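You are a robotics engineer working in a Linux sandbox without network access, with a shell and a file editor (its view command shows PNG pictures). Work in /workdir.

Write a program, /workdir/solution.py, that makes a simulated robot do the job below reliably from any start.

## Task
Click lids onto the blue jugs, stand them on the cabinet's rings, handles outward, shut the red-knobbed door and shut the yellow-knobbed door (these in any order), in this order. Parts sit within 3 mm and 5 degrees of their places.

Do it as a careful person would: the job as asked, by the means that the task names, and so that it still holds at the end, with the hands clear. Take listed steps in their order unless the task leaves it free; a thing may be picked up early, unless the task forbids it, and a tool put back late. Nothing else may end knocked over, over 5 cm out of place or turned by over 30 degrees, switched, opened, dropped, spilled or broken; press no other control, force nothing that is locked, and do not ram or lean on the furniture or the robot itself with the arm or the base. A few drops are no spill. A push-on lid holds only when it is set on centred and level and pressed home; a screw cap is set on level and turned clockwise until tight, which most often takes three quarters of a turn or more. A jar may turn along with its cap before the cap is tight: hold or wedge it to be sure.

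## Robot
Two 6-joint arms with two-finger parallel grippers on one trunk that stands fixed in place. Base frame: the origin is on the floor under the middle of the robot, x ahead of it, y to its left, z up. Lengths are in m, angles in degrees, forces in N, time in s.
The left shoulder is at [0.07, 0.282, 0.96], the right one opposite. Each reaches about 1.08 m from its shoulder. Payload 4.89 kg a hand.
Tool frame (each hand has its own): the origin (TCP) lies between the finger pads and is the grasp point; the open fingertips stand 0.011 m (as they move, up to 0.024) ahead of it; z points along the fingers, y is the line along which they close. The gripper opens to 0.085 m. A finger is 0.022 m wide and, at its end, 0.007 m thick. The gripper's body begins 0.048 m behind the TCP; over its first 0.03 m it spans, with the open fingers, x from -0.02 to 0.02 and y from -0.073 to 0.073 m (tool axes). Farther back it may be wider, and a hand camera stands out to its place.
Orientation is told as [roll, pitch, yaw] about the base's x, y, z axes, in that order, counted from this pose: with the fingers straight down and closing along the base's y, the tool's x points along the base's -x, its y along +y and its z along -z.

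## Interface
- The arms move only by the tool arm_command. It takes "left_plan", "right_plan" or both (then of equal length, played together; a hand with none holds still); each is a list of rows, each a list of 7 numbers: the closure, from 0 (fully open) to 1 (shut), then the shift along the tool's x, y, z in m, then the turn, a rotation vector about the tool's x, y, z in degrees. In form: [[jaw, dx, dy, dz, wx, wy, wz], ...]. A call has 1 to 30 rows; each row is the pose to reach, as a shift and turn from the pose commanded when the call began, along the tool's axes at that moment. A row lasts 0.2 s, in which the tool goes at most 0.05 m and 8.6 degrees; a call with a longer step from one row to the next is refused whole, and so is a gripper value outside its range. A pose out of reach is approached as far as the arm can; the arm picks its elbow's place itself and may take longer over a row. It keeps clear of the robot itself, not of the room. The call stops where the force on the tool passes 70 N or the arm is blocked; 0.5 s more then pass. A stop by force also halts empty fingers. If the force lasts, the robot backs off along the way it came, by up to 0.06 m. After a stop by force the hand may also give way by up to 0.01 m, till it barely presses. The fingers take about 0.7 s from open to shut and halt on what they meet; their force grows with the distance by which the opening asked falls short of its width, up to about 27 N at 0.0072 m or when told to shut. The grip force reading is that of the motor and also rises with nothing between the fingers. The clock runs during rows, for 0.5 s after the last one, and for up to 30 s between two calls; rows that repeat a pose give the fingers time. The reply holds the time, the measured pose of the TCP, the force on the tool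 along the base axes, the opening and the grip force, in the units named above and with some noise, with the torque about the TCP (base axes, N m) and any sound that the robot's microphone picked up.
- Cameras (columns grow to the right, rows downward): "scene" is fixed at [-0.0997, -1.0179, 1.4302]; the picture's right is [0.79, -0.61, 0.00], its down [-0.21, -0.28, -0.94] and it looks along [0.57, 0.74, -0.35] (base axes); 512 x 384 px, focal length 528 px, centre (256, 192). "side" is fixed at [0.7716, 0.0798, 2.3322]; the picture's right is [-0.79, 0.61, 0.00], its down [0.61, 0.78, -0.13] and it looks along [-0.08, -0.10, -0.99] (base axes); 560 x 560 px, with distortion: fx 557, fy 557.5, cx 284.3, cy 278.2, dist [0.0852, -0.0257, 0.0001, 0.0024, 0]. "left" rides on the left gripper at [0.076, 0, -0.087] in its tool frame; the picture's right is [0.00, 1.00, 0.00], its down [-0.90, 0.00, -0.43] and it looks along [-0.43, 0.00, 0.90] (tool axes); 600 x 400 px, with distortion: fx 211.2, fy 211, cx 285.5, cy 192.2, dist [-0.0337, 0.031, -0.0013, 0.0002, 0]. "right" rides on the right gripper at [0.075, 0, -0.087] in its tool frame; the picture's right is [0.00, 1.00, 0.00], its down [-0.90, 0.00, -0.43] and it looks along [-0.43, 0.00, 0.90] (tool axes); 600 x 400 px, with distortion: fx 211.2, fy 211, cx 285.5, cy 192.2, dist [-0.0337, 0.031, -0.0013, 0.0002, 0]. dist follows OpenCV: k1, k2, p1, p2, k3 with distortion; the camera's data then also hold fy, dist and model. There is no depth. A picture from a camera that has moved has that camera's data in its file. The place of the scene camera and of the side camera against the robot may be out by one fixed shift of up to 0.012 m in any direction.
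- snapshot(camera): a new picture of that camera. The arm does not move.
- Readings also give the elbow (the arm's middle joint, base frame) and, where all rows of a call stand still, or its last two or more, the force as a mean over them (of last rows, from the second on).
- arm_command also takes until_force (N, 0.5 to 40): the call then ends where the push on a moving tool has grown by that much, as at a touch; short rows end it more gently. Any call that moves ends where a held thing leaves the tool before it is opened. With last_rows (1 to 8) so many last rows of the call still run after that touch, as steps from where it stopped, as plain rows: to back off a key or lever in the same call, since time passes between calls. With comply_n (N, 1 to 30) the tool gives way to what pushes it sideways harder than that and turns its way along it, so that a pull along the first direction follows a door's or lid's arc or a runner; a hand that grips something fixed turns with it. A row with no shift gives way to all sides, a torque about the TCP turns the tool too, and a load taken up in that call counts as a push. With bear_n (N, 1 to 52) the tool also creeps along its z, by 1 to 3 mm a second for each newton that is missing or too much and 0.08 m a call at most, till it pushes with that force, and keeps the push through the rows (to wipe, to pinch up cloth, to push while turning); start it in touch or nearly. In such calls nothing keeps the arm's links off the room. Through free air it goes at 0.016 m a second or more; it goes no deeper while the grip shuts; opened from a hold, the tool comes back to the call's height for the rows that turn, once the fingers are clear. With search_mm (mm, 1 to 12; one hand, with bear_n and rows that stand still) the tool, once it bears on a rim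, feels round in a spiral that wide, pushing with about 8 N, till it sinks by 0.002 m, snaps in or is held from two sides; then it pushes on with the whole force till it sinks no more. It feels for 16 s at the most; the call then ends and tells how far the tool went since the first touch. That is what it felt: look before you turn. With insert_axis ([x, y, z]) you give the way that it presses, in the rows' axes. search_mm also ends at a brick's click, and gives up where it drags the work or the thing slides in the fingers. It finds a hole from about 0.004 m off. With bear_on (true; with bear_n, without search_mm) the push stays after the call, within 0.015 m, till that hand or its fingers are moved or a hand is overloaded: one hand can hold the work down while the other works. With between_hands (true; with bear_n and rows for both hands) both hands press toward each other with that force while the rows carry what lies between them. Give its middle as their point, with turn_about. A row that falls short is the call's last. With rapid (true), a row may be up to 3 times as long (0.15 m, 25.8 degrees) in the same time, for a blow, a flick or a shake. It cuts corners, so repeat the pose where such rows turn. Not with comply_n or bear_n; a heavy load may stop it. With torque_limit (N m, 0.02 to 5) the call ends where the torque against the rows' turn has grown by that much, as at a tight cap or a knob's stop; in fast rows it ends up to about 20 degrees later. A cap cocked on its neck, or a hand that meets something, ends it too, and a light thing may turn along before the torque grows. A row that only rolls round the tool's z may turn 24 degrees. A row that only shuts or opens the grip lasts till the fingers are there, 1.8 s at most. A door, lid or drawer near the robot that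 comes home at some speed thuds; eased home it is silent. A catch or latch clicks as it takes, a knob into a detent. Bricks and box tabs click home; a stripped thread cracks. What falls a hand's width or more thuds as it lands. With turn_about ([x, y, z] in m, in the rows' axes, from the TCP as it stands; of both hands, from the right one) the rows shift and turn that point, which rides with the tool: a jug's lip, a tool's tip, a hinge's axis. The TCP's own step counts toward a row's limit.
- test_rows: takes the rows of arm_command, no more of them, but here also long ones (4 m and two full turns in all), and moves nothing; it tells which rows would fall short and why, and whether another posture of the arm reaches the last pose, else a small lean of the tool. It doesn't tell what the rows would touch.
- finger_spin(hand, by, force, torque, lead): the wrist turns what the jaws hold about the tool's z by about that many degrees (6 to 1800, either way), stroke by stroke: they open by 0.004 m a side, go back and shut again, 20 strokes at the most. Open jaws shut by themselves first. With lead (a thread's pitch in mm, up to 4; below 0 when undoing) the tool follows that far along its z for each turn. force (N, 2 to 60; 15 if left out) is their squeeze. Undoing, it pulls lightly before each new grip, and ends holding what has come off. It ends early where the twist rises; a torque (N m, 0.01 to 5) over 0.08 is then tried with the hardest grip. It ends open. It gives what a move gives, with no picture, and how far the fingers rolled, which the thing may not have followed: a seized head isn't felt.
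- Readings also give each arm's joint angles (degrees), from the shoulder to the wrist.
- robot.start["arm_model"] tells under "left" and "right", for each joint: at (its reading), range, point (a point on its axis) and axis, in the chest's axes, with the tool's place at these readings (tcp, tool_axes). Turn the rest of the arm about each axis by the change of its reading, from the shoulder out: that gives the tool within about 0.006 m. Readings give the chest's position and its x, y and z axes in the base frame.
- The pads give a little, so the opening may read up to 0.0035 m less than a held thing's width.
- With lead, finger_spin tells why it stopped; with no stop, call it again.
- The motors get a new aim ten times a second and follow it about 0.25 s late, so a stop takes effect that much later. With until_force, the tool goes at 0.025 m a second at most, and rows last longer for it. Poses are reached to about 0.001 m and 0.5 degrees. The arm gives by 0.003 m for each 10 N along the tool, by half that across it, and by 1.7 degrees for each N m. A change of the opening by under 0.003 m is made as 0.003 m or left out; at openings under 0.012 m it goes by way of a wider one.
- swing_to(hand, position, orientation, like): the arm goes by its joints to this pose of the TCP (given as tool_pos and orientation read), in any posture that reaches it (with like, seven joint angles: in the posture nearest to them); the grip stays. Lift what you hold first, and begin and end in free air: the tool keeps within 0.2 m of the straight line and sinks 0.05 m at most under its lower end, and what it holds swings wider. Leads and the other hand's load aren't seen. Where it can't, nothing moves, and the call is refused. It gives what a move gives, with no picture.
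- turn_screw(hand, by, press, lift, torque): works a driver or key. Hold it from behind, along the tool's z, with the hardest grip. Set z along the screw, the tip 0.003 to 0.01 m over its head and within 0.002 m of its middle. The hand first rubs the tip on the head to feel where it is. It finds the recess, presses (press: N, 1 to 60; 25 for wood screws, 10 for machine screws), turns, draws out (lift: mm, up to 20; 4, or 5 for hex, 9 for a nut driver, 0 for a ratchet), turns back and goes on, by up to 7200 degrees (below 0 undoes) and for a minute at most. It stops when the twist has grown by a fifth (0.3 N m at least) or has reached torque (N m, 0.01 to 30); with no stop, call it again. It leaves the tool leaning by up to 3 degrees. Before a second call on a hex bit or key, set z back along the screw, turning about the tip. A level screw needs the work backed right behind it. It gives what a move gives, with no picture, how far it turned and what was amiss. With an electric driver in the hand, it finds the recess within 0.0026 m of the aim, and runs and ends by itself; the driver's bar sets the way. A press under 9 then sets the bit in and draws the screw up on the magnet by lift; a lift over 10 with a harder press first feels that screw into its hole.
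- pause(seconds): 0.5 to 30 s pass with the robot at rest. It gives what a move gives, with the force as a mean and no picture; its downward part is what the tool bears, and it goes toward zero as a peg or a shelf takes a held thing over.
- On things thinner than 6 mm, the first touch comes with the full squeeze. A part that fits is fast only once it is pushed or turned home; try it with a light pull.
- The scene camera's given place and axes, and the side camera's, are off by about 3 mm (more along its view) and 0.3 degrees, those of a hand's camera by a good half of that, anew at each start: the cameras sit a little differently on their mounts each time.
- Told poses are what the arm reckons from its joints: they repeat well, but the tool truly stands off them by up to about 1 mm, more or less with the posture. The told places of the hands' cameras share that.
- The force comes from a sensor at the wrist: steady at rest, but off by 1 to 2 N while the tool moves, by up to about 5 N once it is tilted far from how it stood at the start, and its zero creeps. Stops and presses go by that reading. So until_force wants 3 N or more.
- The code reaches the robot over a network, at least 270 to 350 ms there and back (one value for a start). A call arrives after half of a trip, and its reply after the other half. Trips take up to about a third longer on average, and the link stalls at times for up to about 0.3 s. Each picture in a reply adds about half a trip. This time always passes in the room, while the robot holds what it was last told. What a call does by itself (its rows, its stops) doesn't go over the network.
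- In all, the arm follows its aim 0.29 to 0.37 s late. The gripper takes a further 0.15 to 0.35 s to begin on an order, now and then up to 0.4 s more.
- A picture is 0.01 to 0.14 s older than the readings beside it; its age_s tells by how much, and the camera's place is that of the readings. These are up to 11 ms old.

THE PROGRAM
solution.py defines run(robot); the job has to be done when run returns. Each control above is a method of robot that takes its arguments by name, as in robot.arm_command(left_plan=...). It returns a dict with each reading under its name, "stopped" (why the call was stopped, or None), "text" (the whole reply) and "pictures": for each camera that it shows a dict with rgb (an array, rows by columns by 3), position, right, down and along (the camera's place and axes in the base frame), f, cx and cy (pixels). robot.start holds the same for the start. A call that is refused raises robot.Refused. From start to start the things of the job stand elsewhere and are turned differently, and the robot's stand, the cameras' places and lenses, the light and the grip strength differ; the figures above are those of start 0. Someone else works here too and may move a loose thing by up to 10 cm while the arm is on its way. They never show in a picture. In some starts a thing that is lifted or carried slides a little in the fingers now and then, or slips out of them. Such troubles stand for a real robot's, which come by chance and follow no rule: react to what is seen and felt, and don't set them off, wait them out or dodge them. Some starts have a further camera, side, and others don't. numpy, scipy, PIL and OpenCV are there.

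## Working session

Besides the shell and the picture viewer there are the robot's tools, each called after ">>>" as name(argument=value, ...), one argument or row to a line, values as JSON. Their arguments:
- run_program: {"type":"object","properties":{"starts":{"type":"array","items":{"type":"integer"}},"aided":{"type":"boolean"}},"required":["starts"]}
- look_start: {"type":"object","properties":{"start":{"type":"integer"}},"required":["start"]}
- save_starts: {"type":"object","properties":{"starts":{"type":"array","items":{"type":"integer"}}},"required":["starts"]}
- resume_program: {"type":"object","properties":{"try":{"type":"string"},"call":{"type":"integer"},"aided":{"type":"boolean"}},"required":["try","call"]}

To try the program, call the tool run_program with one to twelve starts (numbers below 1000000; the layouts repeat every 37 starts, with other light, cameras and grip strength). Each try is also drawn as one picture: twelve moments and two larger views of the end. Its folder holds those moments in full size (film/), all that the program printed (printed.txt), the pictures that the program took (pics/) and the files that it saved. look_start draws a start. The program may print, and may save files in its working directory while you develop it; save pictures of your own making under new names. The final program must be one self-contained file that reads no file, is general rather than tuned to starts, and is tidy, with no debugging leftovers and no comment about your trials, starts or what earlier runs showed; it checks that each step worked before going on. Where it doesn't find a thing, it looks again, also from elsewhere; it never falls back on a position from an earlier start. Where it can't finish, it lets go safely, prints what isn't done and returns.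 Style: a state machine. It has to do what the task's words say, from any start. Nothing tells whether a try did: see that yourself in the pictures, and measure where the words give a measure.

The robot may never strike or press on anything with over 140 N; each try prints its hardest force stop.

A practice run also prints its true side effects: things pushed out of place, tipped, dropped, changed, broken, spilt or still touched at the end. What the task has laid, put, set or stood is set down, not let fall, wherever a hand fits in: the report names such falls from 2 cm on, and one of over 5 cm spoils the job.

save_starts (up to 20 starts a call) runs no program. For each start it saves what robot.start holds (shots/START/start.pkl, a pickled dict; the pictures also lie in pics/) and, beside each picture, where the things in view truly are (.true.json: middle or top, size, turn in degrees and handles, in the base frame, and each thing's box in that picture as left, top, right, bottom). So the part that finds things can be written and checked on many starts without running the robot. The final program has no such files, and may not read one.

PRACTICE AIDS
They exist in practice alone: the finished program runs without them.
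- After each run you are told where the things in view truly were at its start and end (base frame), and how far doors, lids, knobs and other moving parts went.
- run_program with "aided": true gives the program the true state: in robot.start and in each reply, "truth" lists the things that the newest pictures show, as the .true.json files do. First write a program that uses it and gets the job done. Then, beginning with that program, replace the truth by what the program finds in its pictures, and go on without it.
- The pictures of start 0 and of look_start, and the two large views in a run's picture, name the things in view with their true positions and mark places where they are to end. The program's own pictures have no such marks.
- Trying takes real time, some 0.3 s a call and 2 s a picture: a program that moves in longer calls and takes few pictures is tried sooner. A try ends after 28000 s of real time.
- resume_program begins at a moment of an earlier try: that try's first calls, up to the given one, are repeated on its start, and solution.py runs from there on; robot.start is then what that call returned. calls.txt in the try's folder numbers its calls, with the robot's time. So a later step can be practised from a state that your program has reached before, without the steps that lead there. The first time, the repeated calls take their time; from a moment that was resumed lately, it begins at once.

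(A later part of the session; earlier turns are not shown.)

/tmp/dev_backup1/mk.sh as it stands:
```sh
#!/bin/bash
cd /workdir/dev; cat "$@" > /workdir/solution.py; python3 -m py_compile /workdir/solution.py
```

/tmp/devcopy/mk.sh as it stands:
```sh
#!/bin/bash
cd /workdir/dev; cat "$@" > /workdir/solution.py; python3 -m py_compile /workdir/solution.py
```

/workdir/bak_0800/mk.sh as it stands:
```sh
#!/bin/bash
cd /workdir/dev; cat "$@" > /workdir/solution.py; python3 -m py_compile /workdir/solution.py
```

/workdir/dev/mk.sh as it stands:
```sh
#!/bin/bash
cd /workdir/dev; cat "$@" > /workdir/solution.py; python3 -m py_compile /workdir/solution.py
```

```bash
cd /workdir/dev; cat devlog.py hook.py summ.py pics.py rlib.py rplan.py offplan.py synth.py ed.py; ls /workdir /workdir/runs | head -120
```

```text
# ---- DEV LOGGING
import pickle, time, sys, traceback, copy
np.set_printoptions(precision=1, suppress=True, linewidth=200)
LOG = open('log.txt', 'w'); REC = []; CALLS = [0]; JOB = [None]; T0 = time.time()
def log(*a): print(*a, file=LOG, flush=True)
def short(t): return 'touch' if t and 'as much as was asked' in t else t
class Proxy:
    def __init__(s, robot): s.r = robot; s.start = robot.start; s.Refused = robot.Refused; s.truth = None; s.time = 0
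    def arm_command(s, **k):
        rep = s.r.arm_command(**k); CALLS[0] += 1; s.time = rep['time']
        side = 'left' if 'left_plan' in k else 'right'
        h = [l for l in rep['text'].splitlines() if l.startswith('heard')]
        if rep['stopped'] or h: log('      #%d %s stop=%r F=%s w=%.4f %s' % (CALLS[0], side[0], short(rep["stopped"]), np.array(rep[side + '_ft_force']), rep[side + '_gripper_width'], h), np.array(rep[side + '_tool_pos']) * 1000 if short(rep['stopped']) not in (None, 'touch') else '')
        return rep
    def snapshot(s, **k):
        rep = s.r.snapshot(**k); CALLS[0] += 1; s.truth = rep.get('truth'); s.pic = dict(rep['pictures'][k['camera']]); s.pic.pop('rgb'); return rep
def plain(t): return dict(kind=type(t).__name__, pose=t.pose.copy(), tab=getattr(t, 'tab', None), clicked=getattr(t, 'clicked', None), id=id(t))
_look = Hand.look
def look(hand):
    v = _look(hand); v.n = CALLS[0]; v.truth = hand.robot.truth; S = JOB[0].scene
    REC.append(dict(n=v.n, pic=hand.robot.pic, side=hand.side, tool=hand.pose, width=hand.width, mount=hand.mount.copy(), truth=v.truth, state=JOB[0].now,
                    cabinet=S.cabinet, doors=dict(S.doors), things=[plain(t) for t in S.jugs + S.lids], load=id(hand.load), thing=id(JOB[0].move.thing) if JOB[0].move else None,
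                    kind=JOB[0].move.grasp.kind if JOB[0].move else None))
    pickle.dump(REC, open('dump.pkl', 'wb'))
    return v
Hand.look = look
def err(thing, T, pose=None):
    if not T: return ''
    pose = thing.pose if pose is None else pose
    isjug = isinstance(thing, Jug); c = apply(pose, [0.0178, 0, 0.0735] if isjug else [0, 0, 0.023])
    C = [t for t in T if t['name'] == ('small blue jug' if isjug else 'blue lid')]
    if not C: return 'not in truth'
    t = min(C, key=lambda t: np.linalg.norm(t['centre'] - c))
    return 'err %s %s dyaw %.0f tilt %s/%.0f' % (((c - t['centre']) * 1000), ((apply(pose, [0.0805, 0, 0.093]) - t['handles'][0]) * 1000) if isjug else '',
        wrap(2 * (heading_of(pose[:3, 1]) - t['yaw'])) / 2, t['tilt'], tilt_of(pose))
_locate = Job.locate
def locate(s, thing, views):
    before = thing.pose; scr = s.scene.screens((thing,)); f = fit_again(views, thing, scr); g = fit_resting(views[-1:], replace(thing, pose=f.pose), scr, NARROW)
    log('    locate #%d %s n%d sup %.2f/%.2f cnt %d moved %s %.1fdeg' % (views[-1].n, type(thing).__name__, len(views), f.support, g.support, g.count, (f.pose - before)[:3, 3] * 1000, gap(f.pose, before)[1]), err(thing, views[-1].truth, f.pose))
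    _locate(s, thing, views)
Job.locate = locate
_fit_held = fit_held
def fit_held(view, thing, screens):
    f = _fit_held(view, thing, screens)
    log('    held #%d %s sup %.2f cnt %d w %.4f Fz %.1f moved %s %.1fdeg' % (view.n, type(thing).__name__, f.support, f.count, view.hand.width, view.hand.force[2], (f.pose - thing.pose)[:3, 3] * 1000, gap(f.pose, thing.pose)[1]), err(thing, view.truth, f.pose))
    return f
_ring = ring_as_seen
def ring_as_seen(view, scene, ring):
    r = _ring(view, scene, ring); log('    ring seen off', (inverse(ring) @ r)[:3, 3] * 1000); return r
_foot = foot_offset
def foot_offset(view, ring):
    r = _foot(view, ring); T = [t for t in view.truth or [] if t['name'] == 'blue lid']
    log('    foot #%d' % view.n, None if r is None else r * 1000, 'true', min([apply(inverse(ring), t['centre'])[:2] * 1000 for t in T], key=np.linalg.norm) if T else ''); return r
_on = Job.on_ring
def on_ring(s, jug):
    o = inverse(s.scene.nearest_ring(jug)) @ jug.pose; r = _on(s, jug); log('    off ring', o[:3, 3] * 1000, '%.1fdeg' % heading_of(o[:3, 0]), r); return r
Job.on_ring = on_ring
_door = door_angle
def door_angle(views, scene, colour):
    r = _door(views, scene, colour); log('    door', colour, r, [t['now'] for t in (views[-1].truth or []) if colour in t['name'] and 'now' in t] if views else ''); return r
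_lower = Job.lower
def lower(s, pose):
    r = _lower(s, pose); log('    lowered to %.1f' % (r * 1000)); return r
Job.lower = lower
_feel = Hand.feel
def feel(h, goal, force, step=0.005):
    r = _feel(h, goal, force, step)
    if r > 0.002: log('    feel left %.1f' % (r * 1000))
    return r
Hand.feel = feel
_stock = take_stock
def take_stock(views, scene, remembered):
    R = _stock(views, scene, remembered); T = [t for v in views for t in (v.truth or [])]
    log('  stock from %d views; doors %s cabinet %s %.1f' % (len(views), scene.doors, scene.cabinet[:3, 3] * 1000, heading_of(scene.cabinet[:3, 0])), [(t['pivot'], t['now']) for t in {t['name']: t for t in T if 'door' in t['name']}.values()])
    for t in scene.jugs + scene.lids: log('    ', type(t).__name__, scene.local(t.pose[:3, 3]) * 1000, 'kept' * (t in remembered), getattr(t, 'tab', ''), getattr(t, 'clicked', ''), 'DOUBT' * (t in R), err(t, T))
    return R
def desc(S, m):
    t = m.target; l = S.local(t[:3, 3]); tool = m.thing.pose @ m.grasp.tool; f = S.local(m.thing.pose[:3, 3])
    return '%s %s %s %.0f>%.0f (%.2f,%.2f)>(%.2f,%.2f) %s c%.1f' % (m.hand.side, type(m.thing).__name__, m.grasp.kind, 180 - tilt_of(tool), 180 - tilt_of(t @ m.grasp.tool), f[0], f[1], l[0], l[1], 'lie' * int(tilt_of(t) > 30), m.cost)
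def wrap_state(name):
    f = getattr(Job, name)
    def g(s):
        s.now = name; log('%s #%d t=%.0f real=%.0f' % (name.upper() if name == 'approach' else ' ' + name, CALLS[0], s.hands[0].robot.time, time.time() - T0), desc(s.scene, s.move) if name == 'approach' else '')
        if time.time() - T0 > CAP and name != 'finish': log('TIME CAP'); return s.finish
        try: return f(s)
        except Trouble as e: log('TROUBLE', name, e); raise
    g.__name__ = name; setattr(Job, name, g)
for _n in 'find_cabinet survey choose approach take carry set_down seat_lid press_lid shelve centre inspect make_way open_door shut_door recover finish'.split(): wrap_state(_n)
CAP = 2600; Job.MOST_TROUBLES = 10
def run(robot):
    JOB[0] = Job(Proxy(robot))
    try: JOB[0].run()
    except Exception: log('CRASH', traceback.format_exc()); raise
    log('END', dict(JOB[0].tries), 'real=%.0f' % (time.time() - T0))


# ---- DEV HOOK: a forced drop on one long carry
DROP = dict(done=False)
_follow = Hand.follow
def follow(hand, way):
    job = JOB[0]
    if 'rng' not in DROP:
        DROP['rng'] = rng = np.random.default_rng(int(np.sum(hand.robot.start['pictures']['left']['rgb'][::7, ::7].astype(np.int64))) + SALT)
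        DROP['kind'] = rng.choice(KINDS); DROP['skip'] = int(rng.integers(2)); log('HOOK', DROP['kind'], DROP['skip'])
    if way and job.now == 'carry' and not DROP['done'] and hand.load is not None:
        kind = 'lid' if isinstance(hand.load, Lid) else 'jug'
        pts = [hand.aim] + list(way); seg = np.array([gap(a, b)[0] for a, b in zip(pts, pts[1:])])
        if kind == DROP['kind'] and seg.sum() > 0.3:
            DROP['skip'] -= 1
            if DROP['skip'] < 0:
                DROP['done'] = True
                at = DROP['rng'].uniform(0.08, 0.85) * seg.sum(); k = int(np.searchsorted(np.cumsum(seg), at))
                for p in way[:k]: hand.go(p, 0.15)
                part = 1 - (np.cumsum(seg)[k] - at) / seg[k]
                line = between(pts[k], pts[k + 1], 0.022, 4.0); m = int(part * len(line))
                if m > 22: hand.go(line[m - 8], 0.15); line = line[m - 7:]; m = 7
                line = line[:m + 4]; steps = inverse(hand.aim) @ line
                rows = np.c_[np.where(np.arange(len(line)) >= m - 1, 0.0 if job.move.grasp.kind == 'body' else 0.55, 1.0), steps[:, :3, 3], Rotation.from_matrix(steps[:, :3, :3]).as_rotvec(degrees=True)]
                rep = hand.robot.arm_command(**{hand.side + '_plan': rows.tolist()}); hand.readings.update(rep); hand.aim = hand.pose
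                hand.load.pose = line[min(m, len(line) - 1)] @ hand.held
                log('FORCED DROP at', job.scene.local(hand.load.pose[:3, 3]) * 1000, job.move.grasp.kind)
                hand.opening = 0.04; hand.grip(0.0); hand.load.missed = True; hand.load = None
                raise Trouble('forced drop')
    return _follow(hand, way)
Hand.follow = follow
SALT = 0; KINDS = ['jug', 'jug', 'jug', 'lid']
from rlib import *
import re
np.set_printoptions(precision=1, suppress=True, linewidth=200)
for run in sorted(sum([glob.glob('/workdir/runs/'+a+'*') for a in sys.argv[1:]],[])):
    if not os.path.exists(run+'/log.txt'): print(run,'no log'); continue
    L=open(run+'/log.txt').read().splitlines(); name=run.split('/')[-1]
    pecks=sum(bool(re.match(r'\s+feel left 2\d',l)) for l in L); sup=[float(m.group(1)) for l in L if (m:=re.search(r'(?:held #\d+ \w+ sup |/)(0\.\d\d) cnt',l))]
    slips=[l.split()[1] for l in L if l.strip().startswith('held') and (m:=re.search(r'moved \[(.*?)\] ([\d.]+)deg',l)) and (np.linalg.norm(np.fromstring(m.group(1),sep=' '))>3.5)]
    print(name,L[-1],'pecks',pecks,'minsup',sorted(sup)[:2],'slips',len(slips),open(run+'/printed.txt').read()[-300:].replace('\n',' | '))
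    for k,l in enumerate(L):
        if 'CRASH' in l or 'TIME CAP' in l or ('stop=' in l and 'touch' not in l and 'stop=None' not in l) or 'thud' in l: print('   ',l.strip()[:200])
    D=pickle.load(open(run+'/dump.pkl','rb')); I=[d for d in D if d['state']=='inspect' and d['truth']]
    if I:
        T=[t for d in D for t in d['truth'] or []]; P={t['name'][0]:np.array(t['pivot']) for t in T if 'knobbed' in t['name']}
        cab=[t for t in T if t['name']=='jug cabinet']; C=standing(*(P['r']+P['y'])/2,round(heading_of(P['y']-P['r'])))
        if cab: C[:2,3]=(C[:2,3]+np.array(cab[0]['centre'][:2])-0.0785*C[:2,1])/2
        out=[]
        for t in I[-1]['truth']:
            if t['name']=='small blue jug':
                l=apply(inverse(C),truth_jug(t)[:3,3])[:2]; e=min(l-RING_SPOTS,key=np.linalg.norm)*1000; out.append('%s %.0fdeg'%(e,wrap(t['yaw']-heading_of(C[:3,0]))))
        print('    final',' '.join(out))
from rlib import *
run=sys.argv[1]; D=load_run(run); ims=[]
for n in map(int,sys.argv[2].split(',')):
    d=D[n]; im=bright(rgb_of(run,d)).copy(); cv2.putText(im,f"{n} {d['state']}",(5,18),0,0.6,(255,255,0),1)
    if len(sys.argv)>3:
        v=view_of(run,d); S,th=scene_of(d)
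        for t in S.jugs+S.lids:
            if (inverse(v.camera)@t.pose)[2,3]>0.03:
                p,_,_=shape_of(t).outline(v,t.pose); w=apply(t.pose,p); dots(im,v.project(w)[v.sees(w,S.screens((t,)))][::2])
    ims.append(im)
montage(ims,3 if len(ims)>4 else 2)
from vlib import *
import glob
class RH:
    def __init__(s,side): s.side=side
def load_run(run):
    D=pickle.load(open(f'/workdir/runs/{run}/dump.pkl','rb'))
    F=sorted([f for f in glob.glob(f'/workdir/runs/{run}/pics/*.png') if '/000_' not in f],key=lambda f:int(f.split('/')[-1].split('_')[0]))
    if len(F)!=len(D): print('pics',len(F),'records',len(D))
    for d,f in zip(D,F): d['file']=f; assert d['side'] in f
    return {d['n']:d for d in D}
def rgb_of(run,d):
    return cv2.imread(d['file'])[...,::-1].copy()
def view_of(run,d,mount=None):
    h=RH(d['side']); h.pose=d['tool']; h.width=d['width']; h.mount=d['mount'] if mount is None else mount
    p=dict(d['pic']); p['rgb']=rgb_of(run,d); v=View(p,h); v.rgb=p['rgb']; v.truth=d['truth']; v.d=d; v.n=d['n']; return v
def scene_of(d):
    S=Scene(d['cabinet'],dict(d['doors'])); thing=None
    for t in d['things']:
        o=Lid(t['pose']) if t['kind']=='Lid' else Jug(t['pose'],t['tab'],t['clicked'])
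        (S.lids if t['kind']=='Lid' else S.jugs).append(o)
        if t['id']==d['thing']: thing=o
    return S,thing
from rlib import *
from offplan import H,desc,simulate,load
def planner_of(run,n=None):
    D=load_run(run); d=D[max(D) if n is None else n]; S,_=scene_of(d)
    for j in S.jugs: j.placed=bool(j.upright and gap(S.nearest_ring(j),j.pose)[0]<0.005)
    s,_=load(int(run.split('start')[1])%37); hands=[H('left',s),H('right',s)]
    return S,Planner(S,hands,trunk_solids(shift(*s['chest position']),[h.kinematics for h in hands])),D
def why(P,j,kinds=None):
    for h in P.hands:
        for g in grasps_of(j):
            if kinds and g.kind not in kinds: continue
            t=j.pose@g.tool; sp=P.space(h,g.opening,without=(j,))
            r=sp.clearance(np.array([t,P.way_out(j.pose)[-1]@g.tool,t@shift(z=-0.06),t@shift(z=-0.03)]),True)
            if r.max()>-1: print(h.side,g.kind,'lean %.0f head %.0f'%(180-tilt_of(t),heading_of(t[:3,2])),(r*1000).round())
from lib import *
import sys,time
class H:
    def __init__(s,side,st):
        s.side=side; s.kinematics=Kinematics(st['arm_model'][side],shift(*st['chest position'])); sg=1 if side=='left' else -1
        s.park=s.pose=hand_pose(s.kinematics.base+[0.36,0.14*sg,0.24],sg*15)
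def desc(S,m):
    if m is None: return 'NONE'
    t=m.target; l=S.local(t[:3,3]); tool=m.thing.pose@m.grasp.tool
    if m.onto is not None: return '%s-LID%.0f'%(m.hand.side[0],180-tilt_of(tool))
    if S.inside(t[:3,3]): return '%s-RING%.0f'%(m.hand.side[0],180-tilt_of(tool))
    return '%s-%s%s%.0f>%.0f(%.2f,%.2f%s)'%(m.hand.side[0],'L'*isinstance(m.thing,Lid),m.grasp.kind,180-tilt_of(tool),180-tilt_of(t@m.grasp.tool),l[0],l[1],'' if tilt_of(t)<30 else ',lie')
def setup(n):
    s,T=load(n); S=truth_scene(T); hands=[H('left',s),H('right',s)]
    return S,Planner(S,hands,trunk_solids(shift(*s['chest position']),[h.kinematics for h in hands]))
def simulate(S,P):
    out=[]
    for it in range(16):
        if all(j.placed for j in S.jugs): return out,True
        m=P.next_move() or (out.append('CLEAR') or P.clearing_move()); out.append(desc(S,m))
        if m is None: break
        if m.door: out.append('DOOR %s %.0f'%m.door)
        if (S.doors.update({m.door[0]:m.door[1]}) if m.door else 0) or P.overhang(m)>0.01: out[-1]+='!EDGE'
        if m.door: S.doors[m.door[0]]=112.0
        if m.onto is not None:
            S.lids.remove(m.thing); m.onto.tab=heading_of((inverse(m.onto.pose)@m.target)[:3,0]); m.onto.clicked=True
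        else:
            m.thing.left.append(m.thing.pose)
            if isinstance(m.thing,Jug): m.thing.placed=bool(S.inside(m.target[:3,3]))
            m.thing.pose=m.target
    return out,False
if __name__=='__main__':
  for n in map(int,sys.argv[1:]):
    S,P=setup(n); t=time.time(); out,ok=simulate(S,P)
    print(n,'OK' if ok else 'FAIL',len(out),'%.0fs'%(time.time()-t),*out,flush=True)
from offplan import *
def free(S,t,m=0.003):
    sp=moved(t.pose,t.spheres())
    return clearance_of(sp[None,:,:3],sp[:,3],[s for s in S.solids() if not s.support])[0]>m
def make(k):
    rng=np.random.default_rng(1000+k); S,P=setup(int(rng.integers(37))); S.jugs=[]; S.lids=[]; C=S.cabinet
    base=P.hands[1].kinematics.base
    for side in ((-1,-1,1) if rng.random()<0.85 else (-1,1,1)):
        while True:
            y=rng.uniform(-0.16,0.13)
            if rng.random()<(0.15 if side<0 else 0.15):
                if side>0 and np.linalg.norm((apply(C,(0.44,y,0))-base)[:2])>1.03: continue
                j=Jug(C@lying(side*rng.uniform(0.53,0.556),y+rng.uniform(-0.03,0.06),-0.012,90-90*side+rng.uniform(-14,14),rng.choice(['left','right','on handle'],p=[0.46,0.46,0.08])))
            else:
                j=Jug(C@standing(side*rng.uniform(0.26,0.438),y,0,rng.uniform(-180,180)))
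                if side>0 and np.linalg.norm((j.middle-base)[:2])>1.03: continue
            if free(S,j): S.jugs.append(j); break
    for x in (-0.125,0,0.125):
        while True:
            r=rng.random()
            p=(x,-0.115) if r<0.5 else (x+rng.uniform(-0.015,0.015),rng.uniform(-0.162,-0.056)) if r<0.94 else (rng.choice([-1,-1,1])*rng.uniform(0.26,0.3),rng.uniform(0.0,0.125))
            l=Lid(C@standing(*p,0,rng.uniform(-180,180)))
            if free(S,l,0.001): S.lids.append(l); break
    return S,P
def show(S): return ' '.join('%s(%.2f,%.2f)'%('L' if isinstance(t,Lid) else 'J' if t.upright else 'ly',*S.local(t.middle)[:2]) for t in S.jugs+[l for l in S.lids if abs(S.local(l.middle)[0])>0.2])
if __name__=='__main__':
    for k in (range(*map(int,sys.argv[2:5])) if sys.argv[1]=='r' else map(int,sys.argv[1:])):
        S,P=make(k); d=show(S); t=time.time(); out,ok=simulate(S,P)
        print(k,'OK' if ok else 'FAIL',len(out),'%.0fs'%(time.time()-t),'C(%.2f,%.2f,%.0f)'%(*S.cabinet[:2,3],heading_of(S.cabinet[:3,0])),d,'|',*out,flush=True)
def sub(f, a, b, n=1):
    s = open(f).read(); assert s.count(a) == n, (f, a, s.count(a)); open(f, 'w').write(s.replace(a, b))
def between_marks(f, a, b, new):
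    s = open(f).read(); i = s.index(a); j = s.index(b, i); open(f, 'w').write(s[:i] + new + s[j:])
/workdir:
__pycache__
bak_0800
dev
pics
runs
shots
solution.py
start0

/workdir/runs:
003_start12
004_start12
005_start2
006_start1
006_start13
006_start16
006_start2
007_start2
007_start4
008_start0
008_start16
008_start21
008_start28
008_start3
008_start32
008_start35
008_start8
009_start13
009_start2
010_start13
010_start2
011_start13
012_start13
012_start2
013_start0
013_start16
013_start17
013_start3
013_start32
013_start35
014_start16
015_start0
016_start0
017_start0
017_start16
017_start17
017_start3
017_start32
017_start35
018_start75
018_start78
018_start79
018_start80
018_start81
018_start82
018_start83
018_start84
018_start85
018_start86
018_start88
018_start89
019_start124
019_start129
019_start130
019_start131
019_start132
019_start133
019_start134
019_start135
019_start136
019_start137
019_start138
019_start139
020_start135
021_start0
021_start135
022_start185
022_start187
022_start196
022_start201
022_start208
022_start213
022_start214
022_start215
022_start216
022_start218
022_start219
022_start221
023_start185
024_start185
025_start222
025_start223
025_start225
025_start228
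025_start230
025_start233
025_start238
025_start239
025_start248
025_start252
025_start254
025_start257
```

```bash
cd /workdir/dev; ./mk.sh p[1-7]_*.py; wc /workdir/solution.py; mkdir -p /workdir/bak_1100; cp p[1-7]_*.py /workdir/bak_1100/
```

```text
  2218  12739 109401 /workdir/solution.py
```

>>> run_program(
  starts=[300,301,302,303,304,305,306,307,308,309,310,311],
)

```text
start 300: the program ran to its end; ended at 856 s after 369 calls; force stops 0; side effects: none; picture: runs/026_start300/film.png
truly, at the start (base frame, m): small blue jug middle [0.645, 0.304, 0.796], turned 167.0 degrees; small blue jug middle [0.421, 0.276, 0.796], turned -158.0 degrees; small blue jug middle [0.976, -0.251, 0.796], turned 49.0 degrees; blue lid middle [0.61, 0.058, 0.745], turned -75.0 degrees; blue lid middle [0.698, -0.03, 0.745], turned -35.0 degrees; blue lid middle [0.786, -0.119, 0.745], turned 5.0 degrees; red-knobbed door middle [0.562, 0.15, 0.851], turned to 112.0 degrees (shut 0.0, open 120.0); yellow-knobbed door middle [0.879, -0.167, 0.851], turned to 112.0 degrees (shut 0.0, open 120.0); jug cabinet middle [0.835, 0.107, 0.849], turned -45.0 degrees; plastic cup middle [0.834, 0.453, 0.76], turned -55.0 degrees
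truly, at the end (base frame, m): small blue jug middle [0.834, 0.106, 0.806], turned -45.0 degrees; small blue jug middle [0.754, 0.185, 0.806], turned -45.0 degrees; small blue jug middle [0.915, 0.027, 0.806], turned -45.0 degrees; blue lid middle [0.767, 0.198, 0.883], turned 44.0 degrees; blue lid middle [0.847, 0.118, 0.883], turned 58.0 degrees; blue lid middle [0.927, 0.04, 0.883], turned 36.0 degrees; red-knobbed door middle [0.711, 0.111, 0.851], turned to 0.0 degrees (shut 0.0, open 120.0); yellow-knobbed door middle [0.839, -0.018, 0.851], turned to -0.0 degrees (shut 0.0, open 120.0)
truly, parts that move: red-knobbed door turns from 0 (shut) to 120 (open) degrees: 112 at the start, 0 to 112 on the way, 0 at the end; yellow-knobbed door turns from 0 (shut) to 120 (open) degrees: 112 at the start, 0 to 112 on the way, -0 at the end; left glass door turns from 0 (shut) to 95 (open) degrees: 0 at the start, 0 to 0 on the way, 0 at the end; teal gift box left front ear turns from 90 (shut) to 0 (open) degrees: 0 at the start, 0 to 0 on the way, 0 at the end; teal gift box left outer wall turns from 90 (shut) to 0 (open) degrees: 0 at the start, 0 to 0 on the way, 0 at the end; teal gift box left wall top turns from 90 (shut) to 0 (open) degrees: 0 at the start, 0 to 0 on the way, 0 at the end; teal gift box left inner wall turns from 90 (shut) to 0 (open) degrees: 0 at the start, 0 to 0 on the way, 0 at the end; teal gift box front wall turns from 90 (shut) to 0 (open) degrees: 0 at the start, 0 to 0 on the way, 0 at the end
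carry: the lid has slipped out of the fingers

start 301: the program ran to its end; ended at 945 s after 377 calls; force stops 0; side effects: none; picture: runs/026_start301/film.png
truly, at the start (base frame, m): small blue jug middle [0.568, 0.232, 0.796], turned 53.0 degrees; small blue jug middle [0.383, 0.243, 0.796], turned 131.0 degrees; small blue jug middle [0.945, -0.312, 0.796], turned 113.0 degrees; blue lid middle [0.6, 0.05, 0.745], turned 128.0 degrees; blue lid middle [0.663, -0.066, 0.745], turned -35.0 degrees; blue lid middle [0.751, -0.154, 0.745], turned 5.0 degrees; red-knobbed door middle [0.526, 0.115, 0.851], turned to 112.0 degrees (shut 0.0, open 120.0); yellow-knobbed door middle [0.843, -0.202, 0.851], turned to 112.0 degrees (shut 0.0, open 120.0); jug cabinet middle [0.8, 0.072, 0.849], turned -45.0 degrees; bottle cap middle [1.018, 0.255, 0.918], turned -45.0 degrees; plastic cup middle [0.799, 0.417, 0.76], turned -55.0 degrees; pine board middle [0.739, 0.011, 0.722], turned -45.0 degrees; tumbler middle [0.926, 0.347, 0.756], turned -135.0 degrees
truly, at the end (base frame, m): small blue jug middle [0.799, 0.07, 0.806], turned -46.0 degrees; small blue jug middle [0.719, 0.15, 0.806], turned -45.0 degrees; small blue jug middle [0.879, -0.008, 0.806], turned -45.0 degrees; blue lid middle [0.732, 0.163, 0.883], turned -79.0 degrees; blue lid middle [0.811, 0.083, 0.883], turned -128.0 degrees; blue lid middle [0.892, 0.004, 0.883], turned -167.0 degrees; red-knobbed door middle [0.675, 0.075, 0.851], turned to 0.0 degrees (shut 0.0, open 120.0); yellow-knobbed door middle [0.804, -0.053, 0.851], turned to -0.0 degrees (shut 0.0, open 120.0)
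truly, parts that move: red-knobbed door turns from 0 (shut) to 120 (open) degrees: 112 at the start, 0 to 112 on the way, 0 at the end; yellow-knobbed door turns from 0 (shut) to 120 (open) degrees: 112 at the start, 0 to 112 on the way, -0 at the end; left glass door turns from 0 (shut) to 95 (open) degrees: 0 at the start, 0 to 0 on the way, 0 at the end; teal gift box front wall turns from 90 (shut) to 0 (open) degrees: 0 at the start, 0 to 0 on the way, 0 at the end; teal gift box right front ear turns from 90 (shut) to 0 (open) degrees: 0 at the start, 0 to 0 on the way, 0 at the end; teal gift box left front ear turns from 90 (shut) to 0 (open) degrees: 0 at the start, 0 to 0 on the way, 0 at the end; teal gift box back wall turns from 90 (shut) to 0 (open) degrees: 0 at the start, 0 to 0 on the way, 0 at the end; teal gift box right outer wall turns from 90 (shut) to 0 (open) degrees: 0 at the start, 0 to 0 on the way, 0 at the end
take: a lid is not where it was

start 302: the program ran to its end; ended at 889 s after 364 calls; force stops 0; side effects: none; picture: runs/026_start302/film.png
truly, at the start (base frame, m): small blue jug middle [0.51, 0.302, 0.796], turned 177.0 degrees; small blue jug middle [0.398, 0.102, 0.796], turned -65.0 degrees; small blue jug middle [0.972, -0.386, 0.796], turned -160.0 degrees; blue lid middle [0.539, -0.083, 0.745], turned -75.0 degrees; blue lid middle [0.627, -0.172, 0.745], turned -35.0 degrees; blue lid middle [0.716, -0.26, 0.745], turned 5.0 degrees; red-knobbed door middle [0.491, 0.009, 0.851], turned to 112.0 degrees (shut 0.0, open 120.0); yellow-knobbed door middle [0.808, -0.308, 0.851], turned to 112.0 degrees (shut 0.0, open 120.0); jug cabinet middle [0.765, -0.034, 0.849], turned -45.0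 degrees; pine board middle [0.704, -0.095, 0.722], turned -45.0 degrees
truly, at the end (base frame, m): small blue jug middle [0.684, 0.044, 0.806], turned -45.0 degrees; small blue jug middle [0.764, -0.036, 0.806], turned -45.0 degrees; small blue jug middle [0.844, -0.114, 0.806], turned -45.0 degrees; blue lid middle [0.696, 0.057, 0.883], turned 67.0 degrees; blue lid middle [0.776, -0.023, 0.883], turned -10.0 degrees; blue lid middle [0.856, -0.102, 0.883], turned 165.0 degrees; red-knobbed door middle [0.64, -0.031, 0.851], turned to 0.0 degrees (shut 0.0, open 120.0); yellow-knobbed door middle [0.768, -0.159, 0.851], turned to -0.0 degrees (shut 0.0, open 120.0)
truly, parts that move: red-knobbed door turns from 0 (shut) to 120 (open) degrees: 112 at the start, 0 to 112 on the way, 0 at the end; yellow-knobbed door turns from 0 (shut) to 120 (open) degrees: 112 at the start, 0 to 112 on the way, -0 at the end; left glass door turns from 0 (shut) to 95 (open) degrees: 0 at the start, 0 to 0 on the way, 0 at the end; teal gift box left front ear turns from 90 (shut) to 0 (open) degrees: 0 at the start, 0 to 0 on the way, 0 at the end; teal gift box left outer wall turns from 90 (shut) to 0 (open) degrees: 0 at the start, 0 to 0 on the way, 0 at the end; teal gift box left wall top turns from 90 (shut) to 0 (open) degrees: 0 at the start, 0 to 0 on the way, 0 at the end; teal gift box left inner wall turns from 90 (shut) to 0 (open) degrees: 0 at the start, 0 to 0 on the way, 0 at the end; teal gift box front wall turns from 90 (shut) to 0 (open) degrees: 0 at the start, 0 to 0 on the way, 0 at the end
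take: a lid is not where it was

start 303: the program ran to its end; ended at 770 s after 335 calls; force stops 0; side effects: none; picture: runs/026_start303/film.png
truly, at the start (base frame, m): small blue jug middle [0.56, 0.394, 0.796], turned 103.0 degrees; small blue jug middle [0.404, 0.214, 0.796], turned -115.0 degrees; small blue jug middle [0.914, -0.338, 0.796], turned 22.0 degrees; blue lid middle [0.574, 0.023, 0.745], turned -75.0 degrees; blue lid middle [0.663, -0.066, 0.745], turned -35.0 degrees; blue lid middle [0.729, -0.173, 0.745], turned 121.0 degrees; red-knobbed door middle [0.526, 0.115, 0.851], turned to 112.0 degrees (shut 0.0, open 120.0); yellow-knobbed door middle [0.843, -0.202, 0.851], turned to 112.0 degrees (shut 0.0, open 120.0); jug cabinet middle [0.8, 0.072, 0.849], turned -45.0 degrees; plastic cup middle [0.799, 0.417, 0.76], turned -55.0 degrees; bottle cap middle [1.018, 0.255, 0.918], turned -45.0 degrees
truly, at the end (base frame, m): small blue jug middle [0.879, -0.008, 0.806], turned -45.0 degrees; small blue jug middle [0.718, 0.15, 0.806], turned -46.0 degrees; small blue jug middle [0.798, 0.07, 0.806], turned -46.0 degrees; blue lid middle [0.731, 0.162, 0.883], turned -2.0 degrees; blue lid middle [0.891, 0.005, 0.883], turned -178.0 degrees; blue lid middle [0.811, 0.083, 0.883], turned 42.0 degrees; red-knobbed door middle [0.675, 0.076, 0.851], turned to 0.0 degrees (shut 0.0, open 120.0); yellow-knobbed door middle [0.804, -0.053, 0.851], turned to -0.0 degrees (shut 0.0, open 120.0)
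truly, parts that move: red-knobbed door turns from 0 (shut) to 120 (open) degrees: 112 at the start, 0 to 112 on the way, 0 at the end; yellow-knobbed door turns from 0 (shut) to 120 (open) degrees: 112 at the start, 0 to 112 on the way, -0 at the end; left glass door turns from 0 (shut) to 95 (open) degrees: 0 at the start, 0 to 0 on the way, 0 at the end; teal gift box left front ear turns from 90 (shut) to 0 (open) degrees: 0 at the start, 0 to 0 on the way, 0 at the end; teal gift box left outer wall turns from 90 (shut) to 0 (open) degrees: 0 at the start, 0 to 0 on the way, 0 at the end; teal gift box left wall top turns from 90 (shut) to 0 (open) degrees: 0 at the start, 0 to 0 on the way, 0 at the end; teal gift box left inner wall turns from 90 (shut) to 0 (open) degrees: 0 at the start, 0 to 0 on the way, 0 at the end; teal gift box front wall turns from 90 (shut) to 0 (open) degrees: 0 at the start, 0 to 0 on the way, 0 at the end

start 304: the program ran to its end; ended at 891 s after 361 calls; force stops 0; side effects: none; picture: runs/026_start304/film.png
truly, at the start (base frame, m): small blue jug middle [0.612, 0.29, 0.796], turned 55.0 degrees; small blue jug middle [0.439, 0.259, 0.796], turned -132.0 degrees; small blue jug middle [1.055, -0.272, 0.796], turned -48.0 degrees; blue lid middle [0.645, 0.093, 0.745], turned -75.0 degrees; blue lid middle [0.733, 0.005, 0.745], turned -35.0 degrees; blue lid middle [0.809, -0.091, 0.745], turned -130.0 degrees; red-knobbed door middle [0.597, 0.186, 0.851], turned to 112.0 degrees (shut 0.0, open 120.0); yellow-knobbed door middle [0.914, -0.131, 0.851], turned to 112.0 degrees (shut 0.0, open 120.0)
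truly, at the end (base frame, m): small blue jug middle [0.87, 0.141, 0.806], turned -44.0 degrees; small blue jug middle [0.79, 0.22, 0.806], turned -45.0 degrees; small blue jug middle [0.949, 0.063, 0.806], turned -46.0 degrees; blue lid middle [0.882, 0.154, 0.883], turned -169.0 degrees; blue lid middle [0.803, 0.233, 0.883], turned 57.0 degrees; blue lid middle [0.962, 0.075, 0.883], turned -92.0 degrees; red-knobbed door middle [0.746, 0.146, 0.851], turned to 0.0 degrees (shut 0.0, open 120.0); yellow-knobbed door middle [0.874, 0.018, 0.851], turned to -0.0 degrees (shut 0.0, open 120.0)
truly, parts that move: red-knobbed door turns from 0 (shut) to 120 (open) degrees: 112 at the start, 0 to 112 on the way, 0 at the end; yellow-knobbed door turns from 0 (shut) to 120 (open) degrees: 112 at the start, 0 to 112 on the way, -0 at the end; teal gift box left front ear turns from 90 (shut) to 0 (open) degrees: 0 at the start, 0 to 0 on the way, 0 at the end; teal gift box left outer wall turns from 90 (shut) to 0 (open) degrees: 0 at the start, 0 to 0 on the way, 0 at the end; teal gift box left wall top turns from 90 (shut) to 0 (open) degrees: 0 at the start, 0 to 0 on the way, 0 at the end; teal gift box left inner wall turns from 90 (shut) to 0 (open) degrees: 0 at the start, 0 to 0 on the way, 0 at the end; teal gift box front wall turns from 90 (shut) to 0 (open) degrees: 0 at the start, 0 to 0 on the way, 0 at the end; teal gift box right front ear turns from 90 (shut) to 0 (open) degrees: 0 at the start, 0 to 0 on the way, 0 at the end
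take: a lid is not where it was

start 305: the program ran to its end; ended at 750 s after 308 calls; force stops 0; side effects: none; picture: runs/026_start305/film.png
truly, at the start (base frame, m): small blue jug middle [0.608, 0.318, 0.796], turned 38.0 degrees; small blue jug middle [0.407, 0.169, 0.796], turned 137.0 degrees; small blue jug middle [0.924, -0.359, 0.796], turned 9.0 degrees; blue lid middle [0.574, 0.023, 0.745], turned -75.0 degrees; blue lid middle [0.633, -0.095, 0.745], turned -134.0 degrees; blue lid middle [0.711, -0.175, 0.745], turned 137.0 degrees; red-knobbed door middle [0.526, 0.115, 0.851], turned to 112.0 degrees (shut 0.0, open 120.0); yellow-knobbed door middle [0.843, -0.202, 0.851], turned to 112.0 degrees (shut 0.0, open 120.0); jug cabinet middle [0.8, 0.072, 0.849], turned -45.0 degrees
truly, at the end (base frame, m): small blue jug middle [0.799, 0.071, 0.806], turned -46.0 degrees; small blue jug middle [0.72, 0.149, 0.806], turned -46.0 degrees; small blue jug middle [0.878, -0.008, 0.806], turned -46.0 degrees; blue lid middle [0.733, 0.162, 0.883], turned 88.0 degrees; blue lid middle [0.812, 0.083, 0.883], turned 86.0 degrees; blue lid middle [0.891, 0.004, 0.883], turned 76.0 degrees; red-knobbed door middle [0.675, 0.075, 0.851], turned to 0.0 degrees (shut 0.0, open 120.0); yellow-knobbed door middle [0.804, -0.053, 0.851], turned to -0.0 degrees (shut 0.0, open 120.0)
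truly, parts that move: red-knobbed door turns from 0 (shut) to 120 (open) degrees: 112 at the start, 0 to 112 on the way, 0 at the end; yellow-knobbed door turns from 0 (shut) to 120 (open) degrees: 112 at the start, 0 to 112 on the way, -0 at the end; left glass door turns from 0 (shut) to 95 (open) degrees: 0 at the start, 0 to 0 on the way, 0 at the end; teal gift box left front ear turns from 90 (shut) to 0 (open) degrees: 0 at the start, 0 to 0 on the way, 0 at the end; teal gift box left outer wall turns from 90 (shut) to 0 (open) degrees: 0 at the start, 0 to 0 on the way, 0 at the end; teal gift box left wall top turns from 90 (shut) to 0 (open) degrees: 0 at the start, 0 to 0 on the way, 0 at the end; teal gift box left inner wall turns from 90 (shut) to 0 (open) degrees: 0 at the start, 0 to 0 on the way, 0 at the end; teal gift box front wall turns from 90 (shut) to 0 (open) degrees: 0 at the start, 0 to 0 on the way, 0 at the end

start 306: the program ran to its end; ended at 796 s after 339 calls; force stops 0; side effects: none; picture: runs/026_start306/film.png
truly, at the start (base frame, m): small blue jug middle [0.598, 0.35, 0.796], turned 91.0 degrees; small blue jug middle [0.503, 0.206, 0.796], turned -56.0 degrees; small blue jug middle [0.946, -0.16, 0.796], turned -33.0 degrees; blue lid middle [0.586, 0.047, 0.745], turned -59.0 degrees; blue lid middle [0.663, -0.066, 0.745], turned -35.0 degrees; blue lid middle [0.751, -0.154, 0.745], turned 5.0 degrees; red-knobbed door middle [0.526, 0.115, 0.851], turned to 112.0 degrees (shut 0.0, open 120.0); yellow-knobbed door middle [0.843, -0.202, 0.851], turned to 112.0 degrees (shut 0.0, open 120.0); jug cabinet middle [0.8, 0.072, 0.849], turned -45.0 degrees
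truly, at the end (base frame, m): small blue jug middle [0.879, -0.008, 0.806], turned -45.0 degrees; small blue jug middle [0.719, 0.15, 0.806], turned -46.0 degrees; small blue jug middle [0.798, 0.07, 0.806], turned -45.0 degrees; blue lid middle [0.892, 0.004, 0.883], turned 174.0 degrees; blue lid middle [0.811, 0.083, 0.883], turned -22.0 degrees; blue lid middle [0.732, 0.162, 0.883], turned 20.0 degrees; red-knobbed door middle [0.675, 0.076, 0.851], turned to 0.0 degrees (shut 0.0, open 120.0); yellow-knobbed door middle [0.804, -0.053, 0.851], turned to -0.0 degrees (shut 0.0, open 120.0)
truly, parts that move: red-knobbed door turns from 0 (shut) to 120 (open) degrees: 112 at the start, 0 to 112 on the way, 0 at the end; yellow-knobbed door turns from 0 (shut) to 120 (open) degrees: 112 at the start, 0 to 112 on the way, -0 at the end; left glass door turns from 0 (shut) to 95 (open) degrees: 0 at the start, 0 to 0 on the way, 0 at the end; teal gift box right outer wall turns from 90 (shut) to 0 (open) degrees: 0 at the start, 0 to 0 on the way, 0 at the end; teal gift box right wall top turns from 90 (shut) to 0 (open) degrees: 0 at the start, 0 to 0 on the way, 0 at the end; teal gift box right inner wall turns from 90 (shut) to 0 (open) degrees: 0 at the start, 0 to 0 on the way, 0 at the end; teal gift box front wall turns from 90 (shut) to 0 (open) degrees: 0 at the start, 0 to 0 on the way, 0 at the end; teal gift box right back ear turns from 90 (shut) to 0 (open) degrees: 0 at the start, 0 to 0 on the way, 0 at the end

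start 307: the program ran to its end; ended at 1585 s after 596 calls; force stops 0; side effects: none; picture: runs/026_start307/film.png
truly, at the start (base frame, m): small blue jug middle [0.408, 0.456, 0.744], turned -135.0 degrees; small blue jug middle [0.347, 0.156, 0.796], turned 118.0 degrees; small blue jug middle [0.89, -0.327, 0.796], turned -90.0 degrees; blue lid middle [0.523, -0.008, 0.745], turned -48.0 degrees; blue lid middle [0.627, -0.101, 0.745], turned -35.0 degrees; blue lid middle [0.716, -0.19, 0.745], turned 5.0 degrees; red-knobbed door middle [0.491, 0.079, 0.851], turned to 112.0 degrees (shut 0.0, open 120.0); yellow-knobbed door middle [0.808, -0.237, 0.851], turned to 112.0 degrees (shut 0.0, open 120.0); jug cabinet middle [0.765, 0.036, 0.849], turned -45.0 degrees
truly, at the end (base frame, m): small blue jug middle [0.764, 0.035, 0.806], turned -44.0 degrees; small blue jug middle [0.684, 0.115, 0.806], turned -45.0 degrees; small blue jug middle [0.843, -0.043, 0.806], turned -44.0 degrees; blue lid middle [0.697, 0.127, 0.883], turned 148.0 degrees; blue lid middle [0.777, 0.047, 0.883], turned 1.0 degrees; blue lid middle [0.856, -0.03, 0.883], turned 53.0 degrees; red-knobbed door middle [0.64, 0.04, 0.851], turned to 0.0 degrees (shut 0.0, open 120.0); yellow-knobbed door middle [0.768, -0.088, 0.851], turned to -0.0 degrees (shut 0.0, open 120.0)
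truly, parts that move: red-knobbed door turns from 0 (shut) to 120 (open) degrees: 112 at the start, 0 to 112 on the way, 0 at the end; yellow-knobbed door turns from 0 (shut) to 120 (open) degrees: 112 at the start, 0 to 112 on the way, -0 at the end; left glass door turns from 0 (shut) to 95 (open) degrees: 0 at the start, 0 to 0 on the way, 0 at the end; teal gift box right outer wall turns from 90 (shut) to 0 (open) degrees: 0 at the start, 0 to 0 on the way, 0 at the end; teal gift box right wall top turns from 90 (shut) to 0 (open) degrees: 0 at the start, 0 to 0 on the way, 0 at the end; teal gift box right inner wall turns from 90 (shut) to 0 (open) degrees: 0 at the start, 0 to 0 on the way, 0 at the end; teal gift box right back ear turns from 90 (shut) to 0 (open) degrees: 0 at the start, 0 to 0 on the way, 0 at the end; teal gift box left outer wall turns from 90 (shut) to 0 (open) degrees: 0 at the start, 0 to 0 on the way, 0 at the end
seat_lid: the lid has slipped out of the fingers
take: the fingers met something on their way in
take: the fingers met something on their way in
take: the fingers met something on their way in
take: the fingers met something on their way in
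take: the fingers met something on their way in

start 308: the program ran to its end; ended at 740 s after 313 calls; force stops 0; side effects: none; picture: runs/026_start308/film.png
truly, at the start (base frame, m): small blue jug middle [0.475, 0.304, 0.796], turned -150.0 degrees; small blue jug middle [0.396, 0.147, 0.796], turned 72.0 degrees; small blue jug middle [0.874, -0.375, 0.796], turned -51.0 degrees; blue lid middle [0.552, 0.004, 0.745], turned 13.0 degrees; blue lid middle [0.627, -0.101, 0.745], turned -35.0 degrees; blue lid middle [0.716, -0.189, 0.745], turned 5.0 degrees; red-knobbed door middle [0.491, 0.08, 0.851], turned to 112.0 degrees (shut 0.0, open 120.0); yellow-knobbed door middle [0.808, -0.237, 0.851], turned to 112.0 degrees (shut 0.0, open 120.0); jug cabinet middle [0.765, 0.037, 0.849], turned -45.0 degrees
truly, at the end (base frame, m): small blue jug middle [0.684, 0.115, 0.806], turned -45.0 degrees; small blue jug middle [0.764, 0.035, 0.806], turned -44.0 degrees; small blue jug middle [0.843, -0.043, 0.806], turned -46.0 degrees; blue lid middle [0.697, 0.127, 0.883], turned 116.0 degrees; blue lid middle [0.777, 0.048, 0.883], turned -146.0 degrees; blue lid middle [0.856, -0.031, 0.883], turned 15.0 degrees; red-knobbed door middle [0.64, 0.04, 0.851], turned to 0.0 degrees (shut 0.0, open 120.0); yellow-knobbed door middle [0.768, -0.088, 0.851], turned to 0.0 degrees (shut 0.0, open 120.0)
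truly, parts that move: red-knobbed door turns from 0 (shut) to 120 (open) degrees: 112 at the start, 0 to 112 on the way, 0 at the end; yellow-knobbed door turns from 0 (shut) to 120 (open) degrees: 112 at the start, 0 to 112 on the way, 0 at the end; left glass door turns from 0 (shut) to 95 (open) degrees: 0 at the start, 0 to 0 on the way, 0 at the end; teal gift box right front ear turns from 90 (shut) to 0 (open) degrees: 0 at the start, 0 to 0 on the way, 0 at the end; teal gift box right outer wall turns from 90 (shut) to 0 (open) degrees: 0 at the start, 0 to 0 on the way, 0 at the end; teal gift box right wall top turns from 90 (shut) to 0 (open) degrees: 0 at the start, 0 to 0 on the way, 0 at the end; teal gift box right inner wall turns from 90 (shut) to 0 (open) degrees: 0 at the start, 0 to 0 on the way, 0 at the end; teal gift box front wall turns from 90 (shut) to 0 (open) degrees: 0 at the start, 0 to 0 on the way, 0 at the end

start 309: the program ran to its end; ended at 2406 s after 908 calls; force stops 0; side effects: none; picture: runs/026_start309/film.png
truly, at the start (base frame, m): small blue jug middle [0.62, 0.31, 0.796], turned 96.0 degrees; small blue jug middle [0.345, 0.31, 0.744], turned -112.0 degrees; small blue jug middle [1.055, -0.258, 0.796], turned -163.0 degrees; blue lid middle [0.645, 0.023, 0.745], turned -75.0 degrees; blue lid middle [0.733, -0.066, 0.745], turned -35.0 degrees; blue lid middle [0.822, -0.154, 0.745], turned 5.0 degrees; red-knobbed door middle [0.597, 0.115, 0.851], turned to 112.0 degrees (shut 0.0, open 120.0); yellow-knobbed door middle [0.914, -0.202, 0.851], turned to 112.0 degrees (shut 0.0, open 120.0)
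truly, at the end (base frame, m): small blue jug middle [0.803, 0.162, 0.806], turned -46.0 degrees; small blue jug middle [0.964, 0.0, 0.806], turned -46.0 degrees; small blue jug middle [0.869, 0.071, 0.806], turned -45.0 degrees; blue lid middle [0.816, 0.174, 0.883], turned 148.0 degrees; blue lid middle [0.882, 0.084, 0.883], turned 48.0 degrees; blue lid middle [0.976, 0.013, 0.883], turned -141.0 degrees; red-knobbed door middle [0.604, 0.119, 0.851], turned to 111.5 degrees (shut 0.0, open 120.0); yellow-knobbed door middle [0.924, -0.194, 0.851], turned to 112.5 degrees (shut 0.0, open 120.0)
truly, parts that move: red-knobbed door turns from 0 (shut) to 120 (open) degrees: 112 at the start, 111.5 to 112 on the way, 111.5 at the end; yellow-knobbed door turns from 0 (shut) to 120 (open) degrees: 112 at the start, 111.9 to 112.6 on the way, 112.5 at the end; teal gift box left front ear turns from 90 (shut) to 0 (open) degrees: 0 at the start, 0 to 0 on the way, 0 at the end; teal gift box left outer wall turns from 90 (shut) to 0 (open) degrees: 0 at the start, 0 to 0 on the way, 0 at the end; teal gift box left wall top turns from 90 (shut) to 0 (open) degrees: 0 at the start, 0 to 0 on the way, 0 at the end; teal gift box left inner wall turns from 90 (shut) to 0 (open) degrees: 0 at the start, 0 to 0 on the way, 0 at the end; teal gift box front wall turns from 90 (shut) to 0 (open) degrees: 0 at the start, 0 to 0 on the way, 0 at the end; teal gift box right front ear turns from 90 (shut) to 0 (open) degrees: 0 at the start, 0 to 0 on the way, 0 at the end
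carry: the jug has slipped out of the fingers
carry: the jug has slipped out of the fingers
carry: the load is not seen in the fingers
shelve: the jug does not come down onto its ring
inspect: a jug is not where it was
choose: no move is left that would help
choose: no move is left that would help
choose: no move is left that would help
choose: no move is left that would help
choose: no move is left that would help
choose: no move is left that would help
choose: no move is left that would help
Not done: 1 of 3 jugs not on a ring.
Not done: the red-knobbed door is not shut.
Not done: the yellow-knobbed door is not shut.

start 310: the program ran to its end; ended at 785 s after 334 calls; force stops 0; side effects: none; picture: runs/026_start310/film.png
truly, at the start (base frame, m): small blue jug middle [0.601, 0.29, 0.796], turned 25.0 degrees; small blue jug middle [0.442, 0.16, 0.796], turned -165.0 degrees; small blue jug middle [1.035, -0.354, 0.796], turned 36.0 degrees; blue lid middle [0.61, -0.013, 0.745], turned -75.0 degrees; blue lid middle [0.698, -0.101, 0.745], turned -35.0 degrees; blue lid middle [0.755, -0.222, 0.745], turned 79.0 degrees; red-knobbed door middle [0.562, 0.079, 0.851], turned to 112.0 degrees (shut 0.0, open 120.0); yellow-knobbed door middle [0.879, -0.237, 0.851], turned to 112.0 degrees (shut 0.0, open 120.0)
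truly, at the end (base frame, m): small blue jug middle [0.754, 0.115, 0.806], turned -46.0 degrees; small blue jug middle [0.834, 0.035, 0.806], turned -46.0 degrees; small blue jug middle [0.914, -0.044, 0.806], turned -46.0 degrees; blue lid middle [0.847, 0.047, 0.883], turned 50.0 degrees; blue lid middle [0.767, 0.127, 0.883], turned -100.0 degrees; blue lid middle [0.927, -0.031, 0.883], turned 29.0 degrees; red-knobbed door middle [0.711, 0.04, 0.851], turned to 0.0 degrees (shut 0.0, open 120.0); yellow-knobbed door middle [0.839, -0.088, 0.851], turned to -0.0 degrees (shut 0.0, open 120.0)
truly, parts that move: red-knobbed door turns from 0 (shut) to 120 (open) degrees: 112 at the start, 0 to 112 on the way, 0 at the end; yellow-knobbed door turns from 0 (shut) to 120 (open) degrees: 112 at the start, 0 to 112 on the way, -0 at the end; teal gift box left front ear turns from 90 (shut) to 0 (open) degrees: 0 at the start, 0 to 0 on the way, 0 at the end; teal gift box left outer wall turns from 90 (shut) to 0 (open) degrees: 0 at the start, 0 to 0 on the way, 0 at the end; teal gift box left wall top turns from 90 (shut) to 0 (open) degrees: 0 at the start, 0 to 0 on the way, 0 at the end; teal gift box left inner wall turns from 90 (shut) to 0 (open) degrees: 0 at the start, 0 to 0 on the way, 0 at the end; teal gift box front wall turns from 90 (shut) to 0 (open) degrees: 0 at the start, 0 to 0 on the way, 0 at the end; teal gift box right front ear turns from 90 (shut) to 0 (open) degrees: 0 at the start, 0 to 0 on the way, 0 at the end

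start 311: the program ran to its end; ended at 843 s after 350 calls; force stops 0; side effects: none; picture: runs/026_start311/film.png
truly, at the start (base frame, m): small blue jug middle [0.632, 0.254, 0.796], turned 102.0 degrees; small blue jug middle [0.417, 0.068, 0.796], turned 87.0 degrees; small blue jug middle [1.062, -0.411, 0.796], turned -29.0 degrees; blue lid middle [0.61, -0.083, 0.745], turned -75.0 degrees; blue lid middle [0.735, -0.125, 0.745], turned -45.0 degrees; blue lid middle [0.776, -0.286, 0.745], turned 143.0 degrees; red-knobbed door middle [0.562, 0.009, 0.851], turned to 112.0 degrees (shut 0.0, open 120.0); yellow-knobbed door middle [0.879, -0.308, 0.851], turned to 112.0 degrees (shut 0.0, open 120.0); jug cabinet middle [0.835, -0.034, 0.849], turned -45.0 degrees
truly, at the end (base frame, m): small blue jug middle [0.834, -0.036, 0.806], turned -46.0 degrees; small blue jug middle [0.754, 0.043, 0.806], turned -46.0 degrees; small blue jug middle [0.913, -0.113, 0.806], turned -46.0 degrees; blue lid middle [0.767, 0.056, 0.883], turned 158.0 degrees; blue lid middle [0.847, -0.023, 0.883], turned -178.0 degrees; blue lid middle [0.926, -0.101, 0.883], turned 110.0 degrees; red-knobbed door middle [0.711, -0.031, 0.851], turned to 0.0 degrees (shut 0.0, open 120.0); yellow-knobbed door middle [0.839, -0.159, 0.851], turned to -0.0 degrees (shut 0.0, open 120.0)
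truly, parts that move: red-knobbed door turns from 0 (shut) to 120 (open) degrees: 112 at the start, 0 to 112 on the way, 0 at the end; yellow-knobbed door turns from 0 (shut) to 120 (open) degrees: 112 at the start, 0 to 112 on the way, -0 at the end; teal gift box left front ear turns from 90 (shut) to 0 (open) degrees: 0 at the start, 0 to 0 on the way, 0 at the end; teal gift box left outer wall turns from 90 (shut) to 0 (open) degrees: 0 at the start, 0 to 0 on the way, 0 at the end; teal gift box left wall top turns from 90 (shut) to 0 (open) degrees: 0 at the start, 0 to 0 on the way, 0 at the end; teal gift box left inner wall turns from 90 (shut) to 0 (open) degrees: 0 at the start, 0 to 0 on the way, 0 at the end; teal gift box front wall turns from 90 (shut) to 0 (open) degrees: 0 at the start, 0 to 0 on the way, 0 at the end; teal gift box back wall turns from 90 (shut) to 0 (open) degrees: 0 at the start, 0 to 0 on the way, 0 at the end
```

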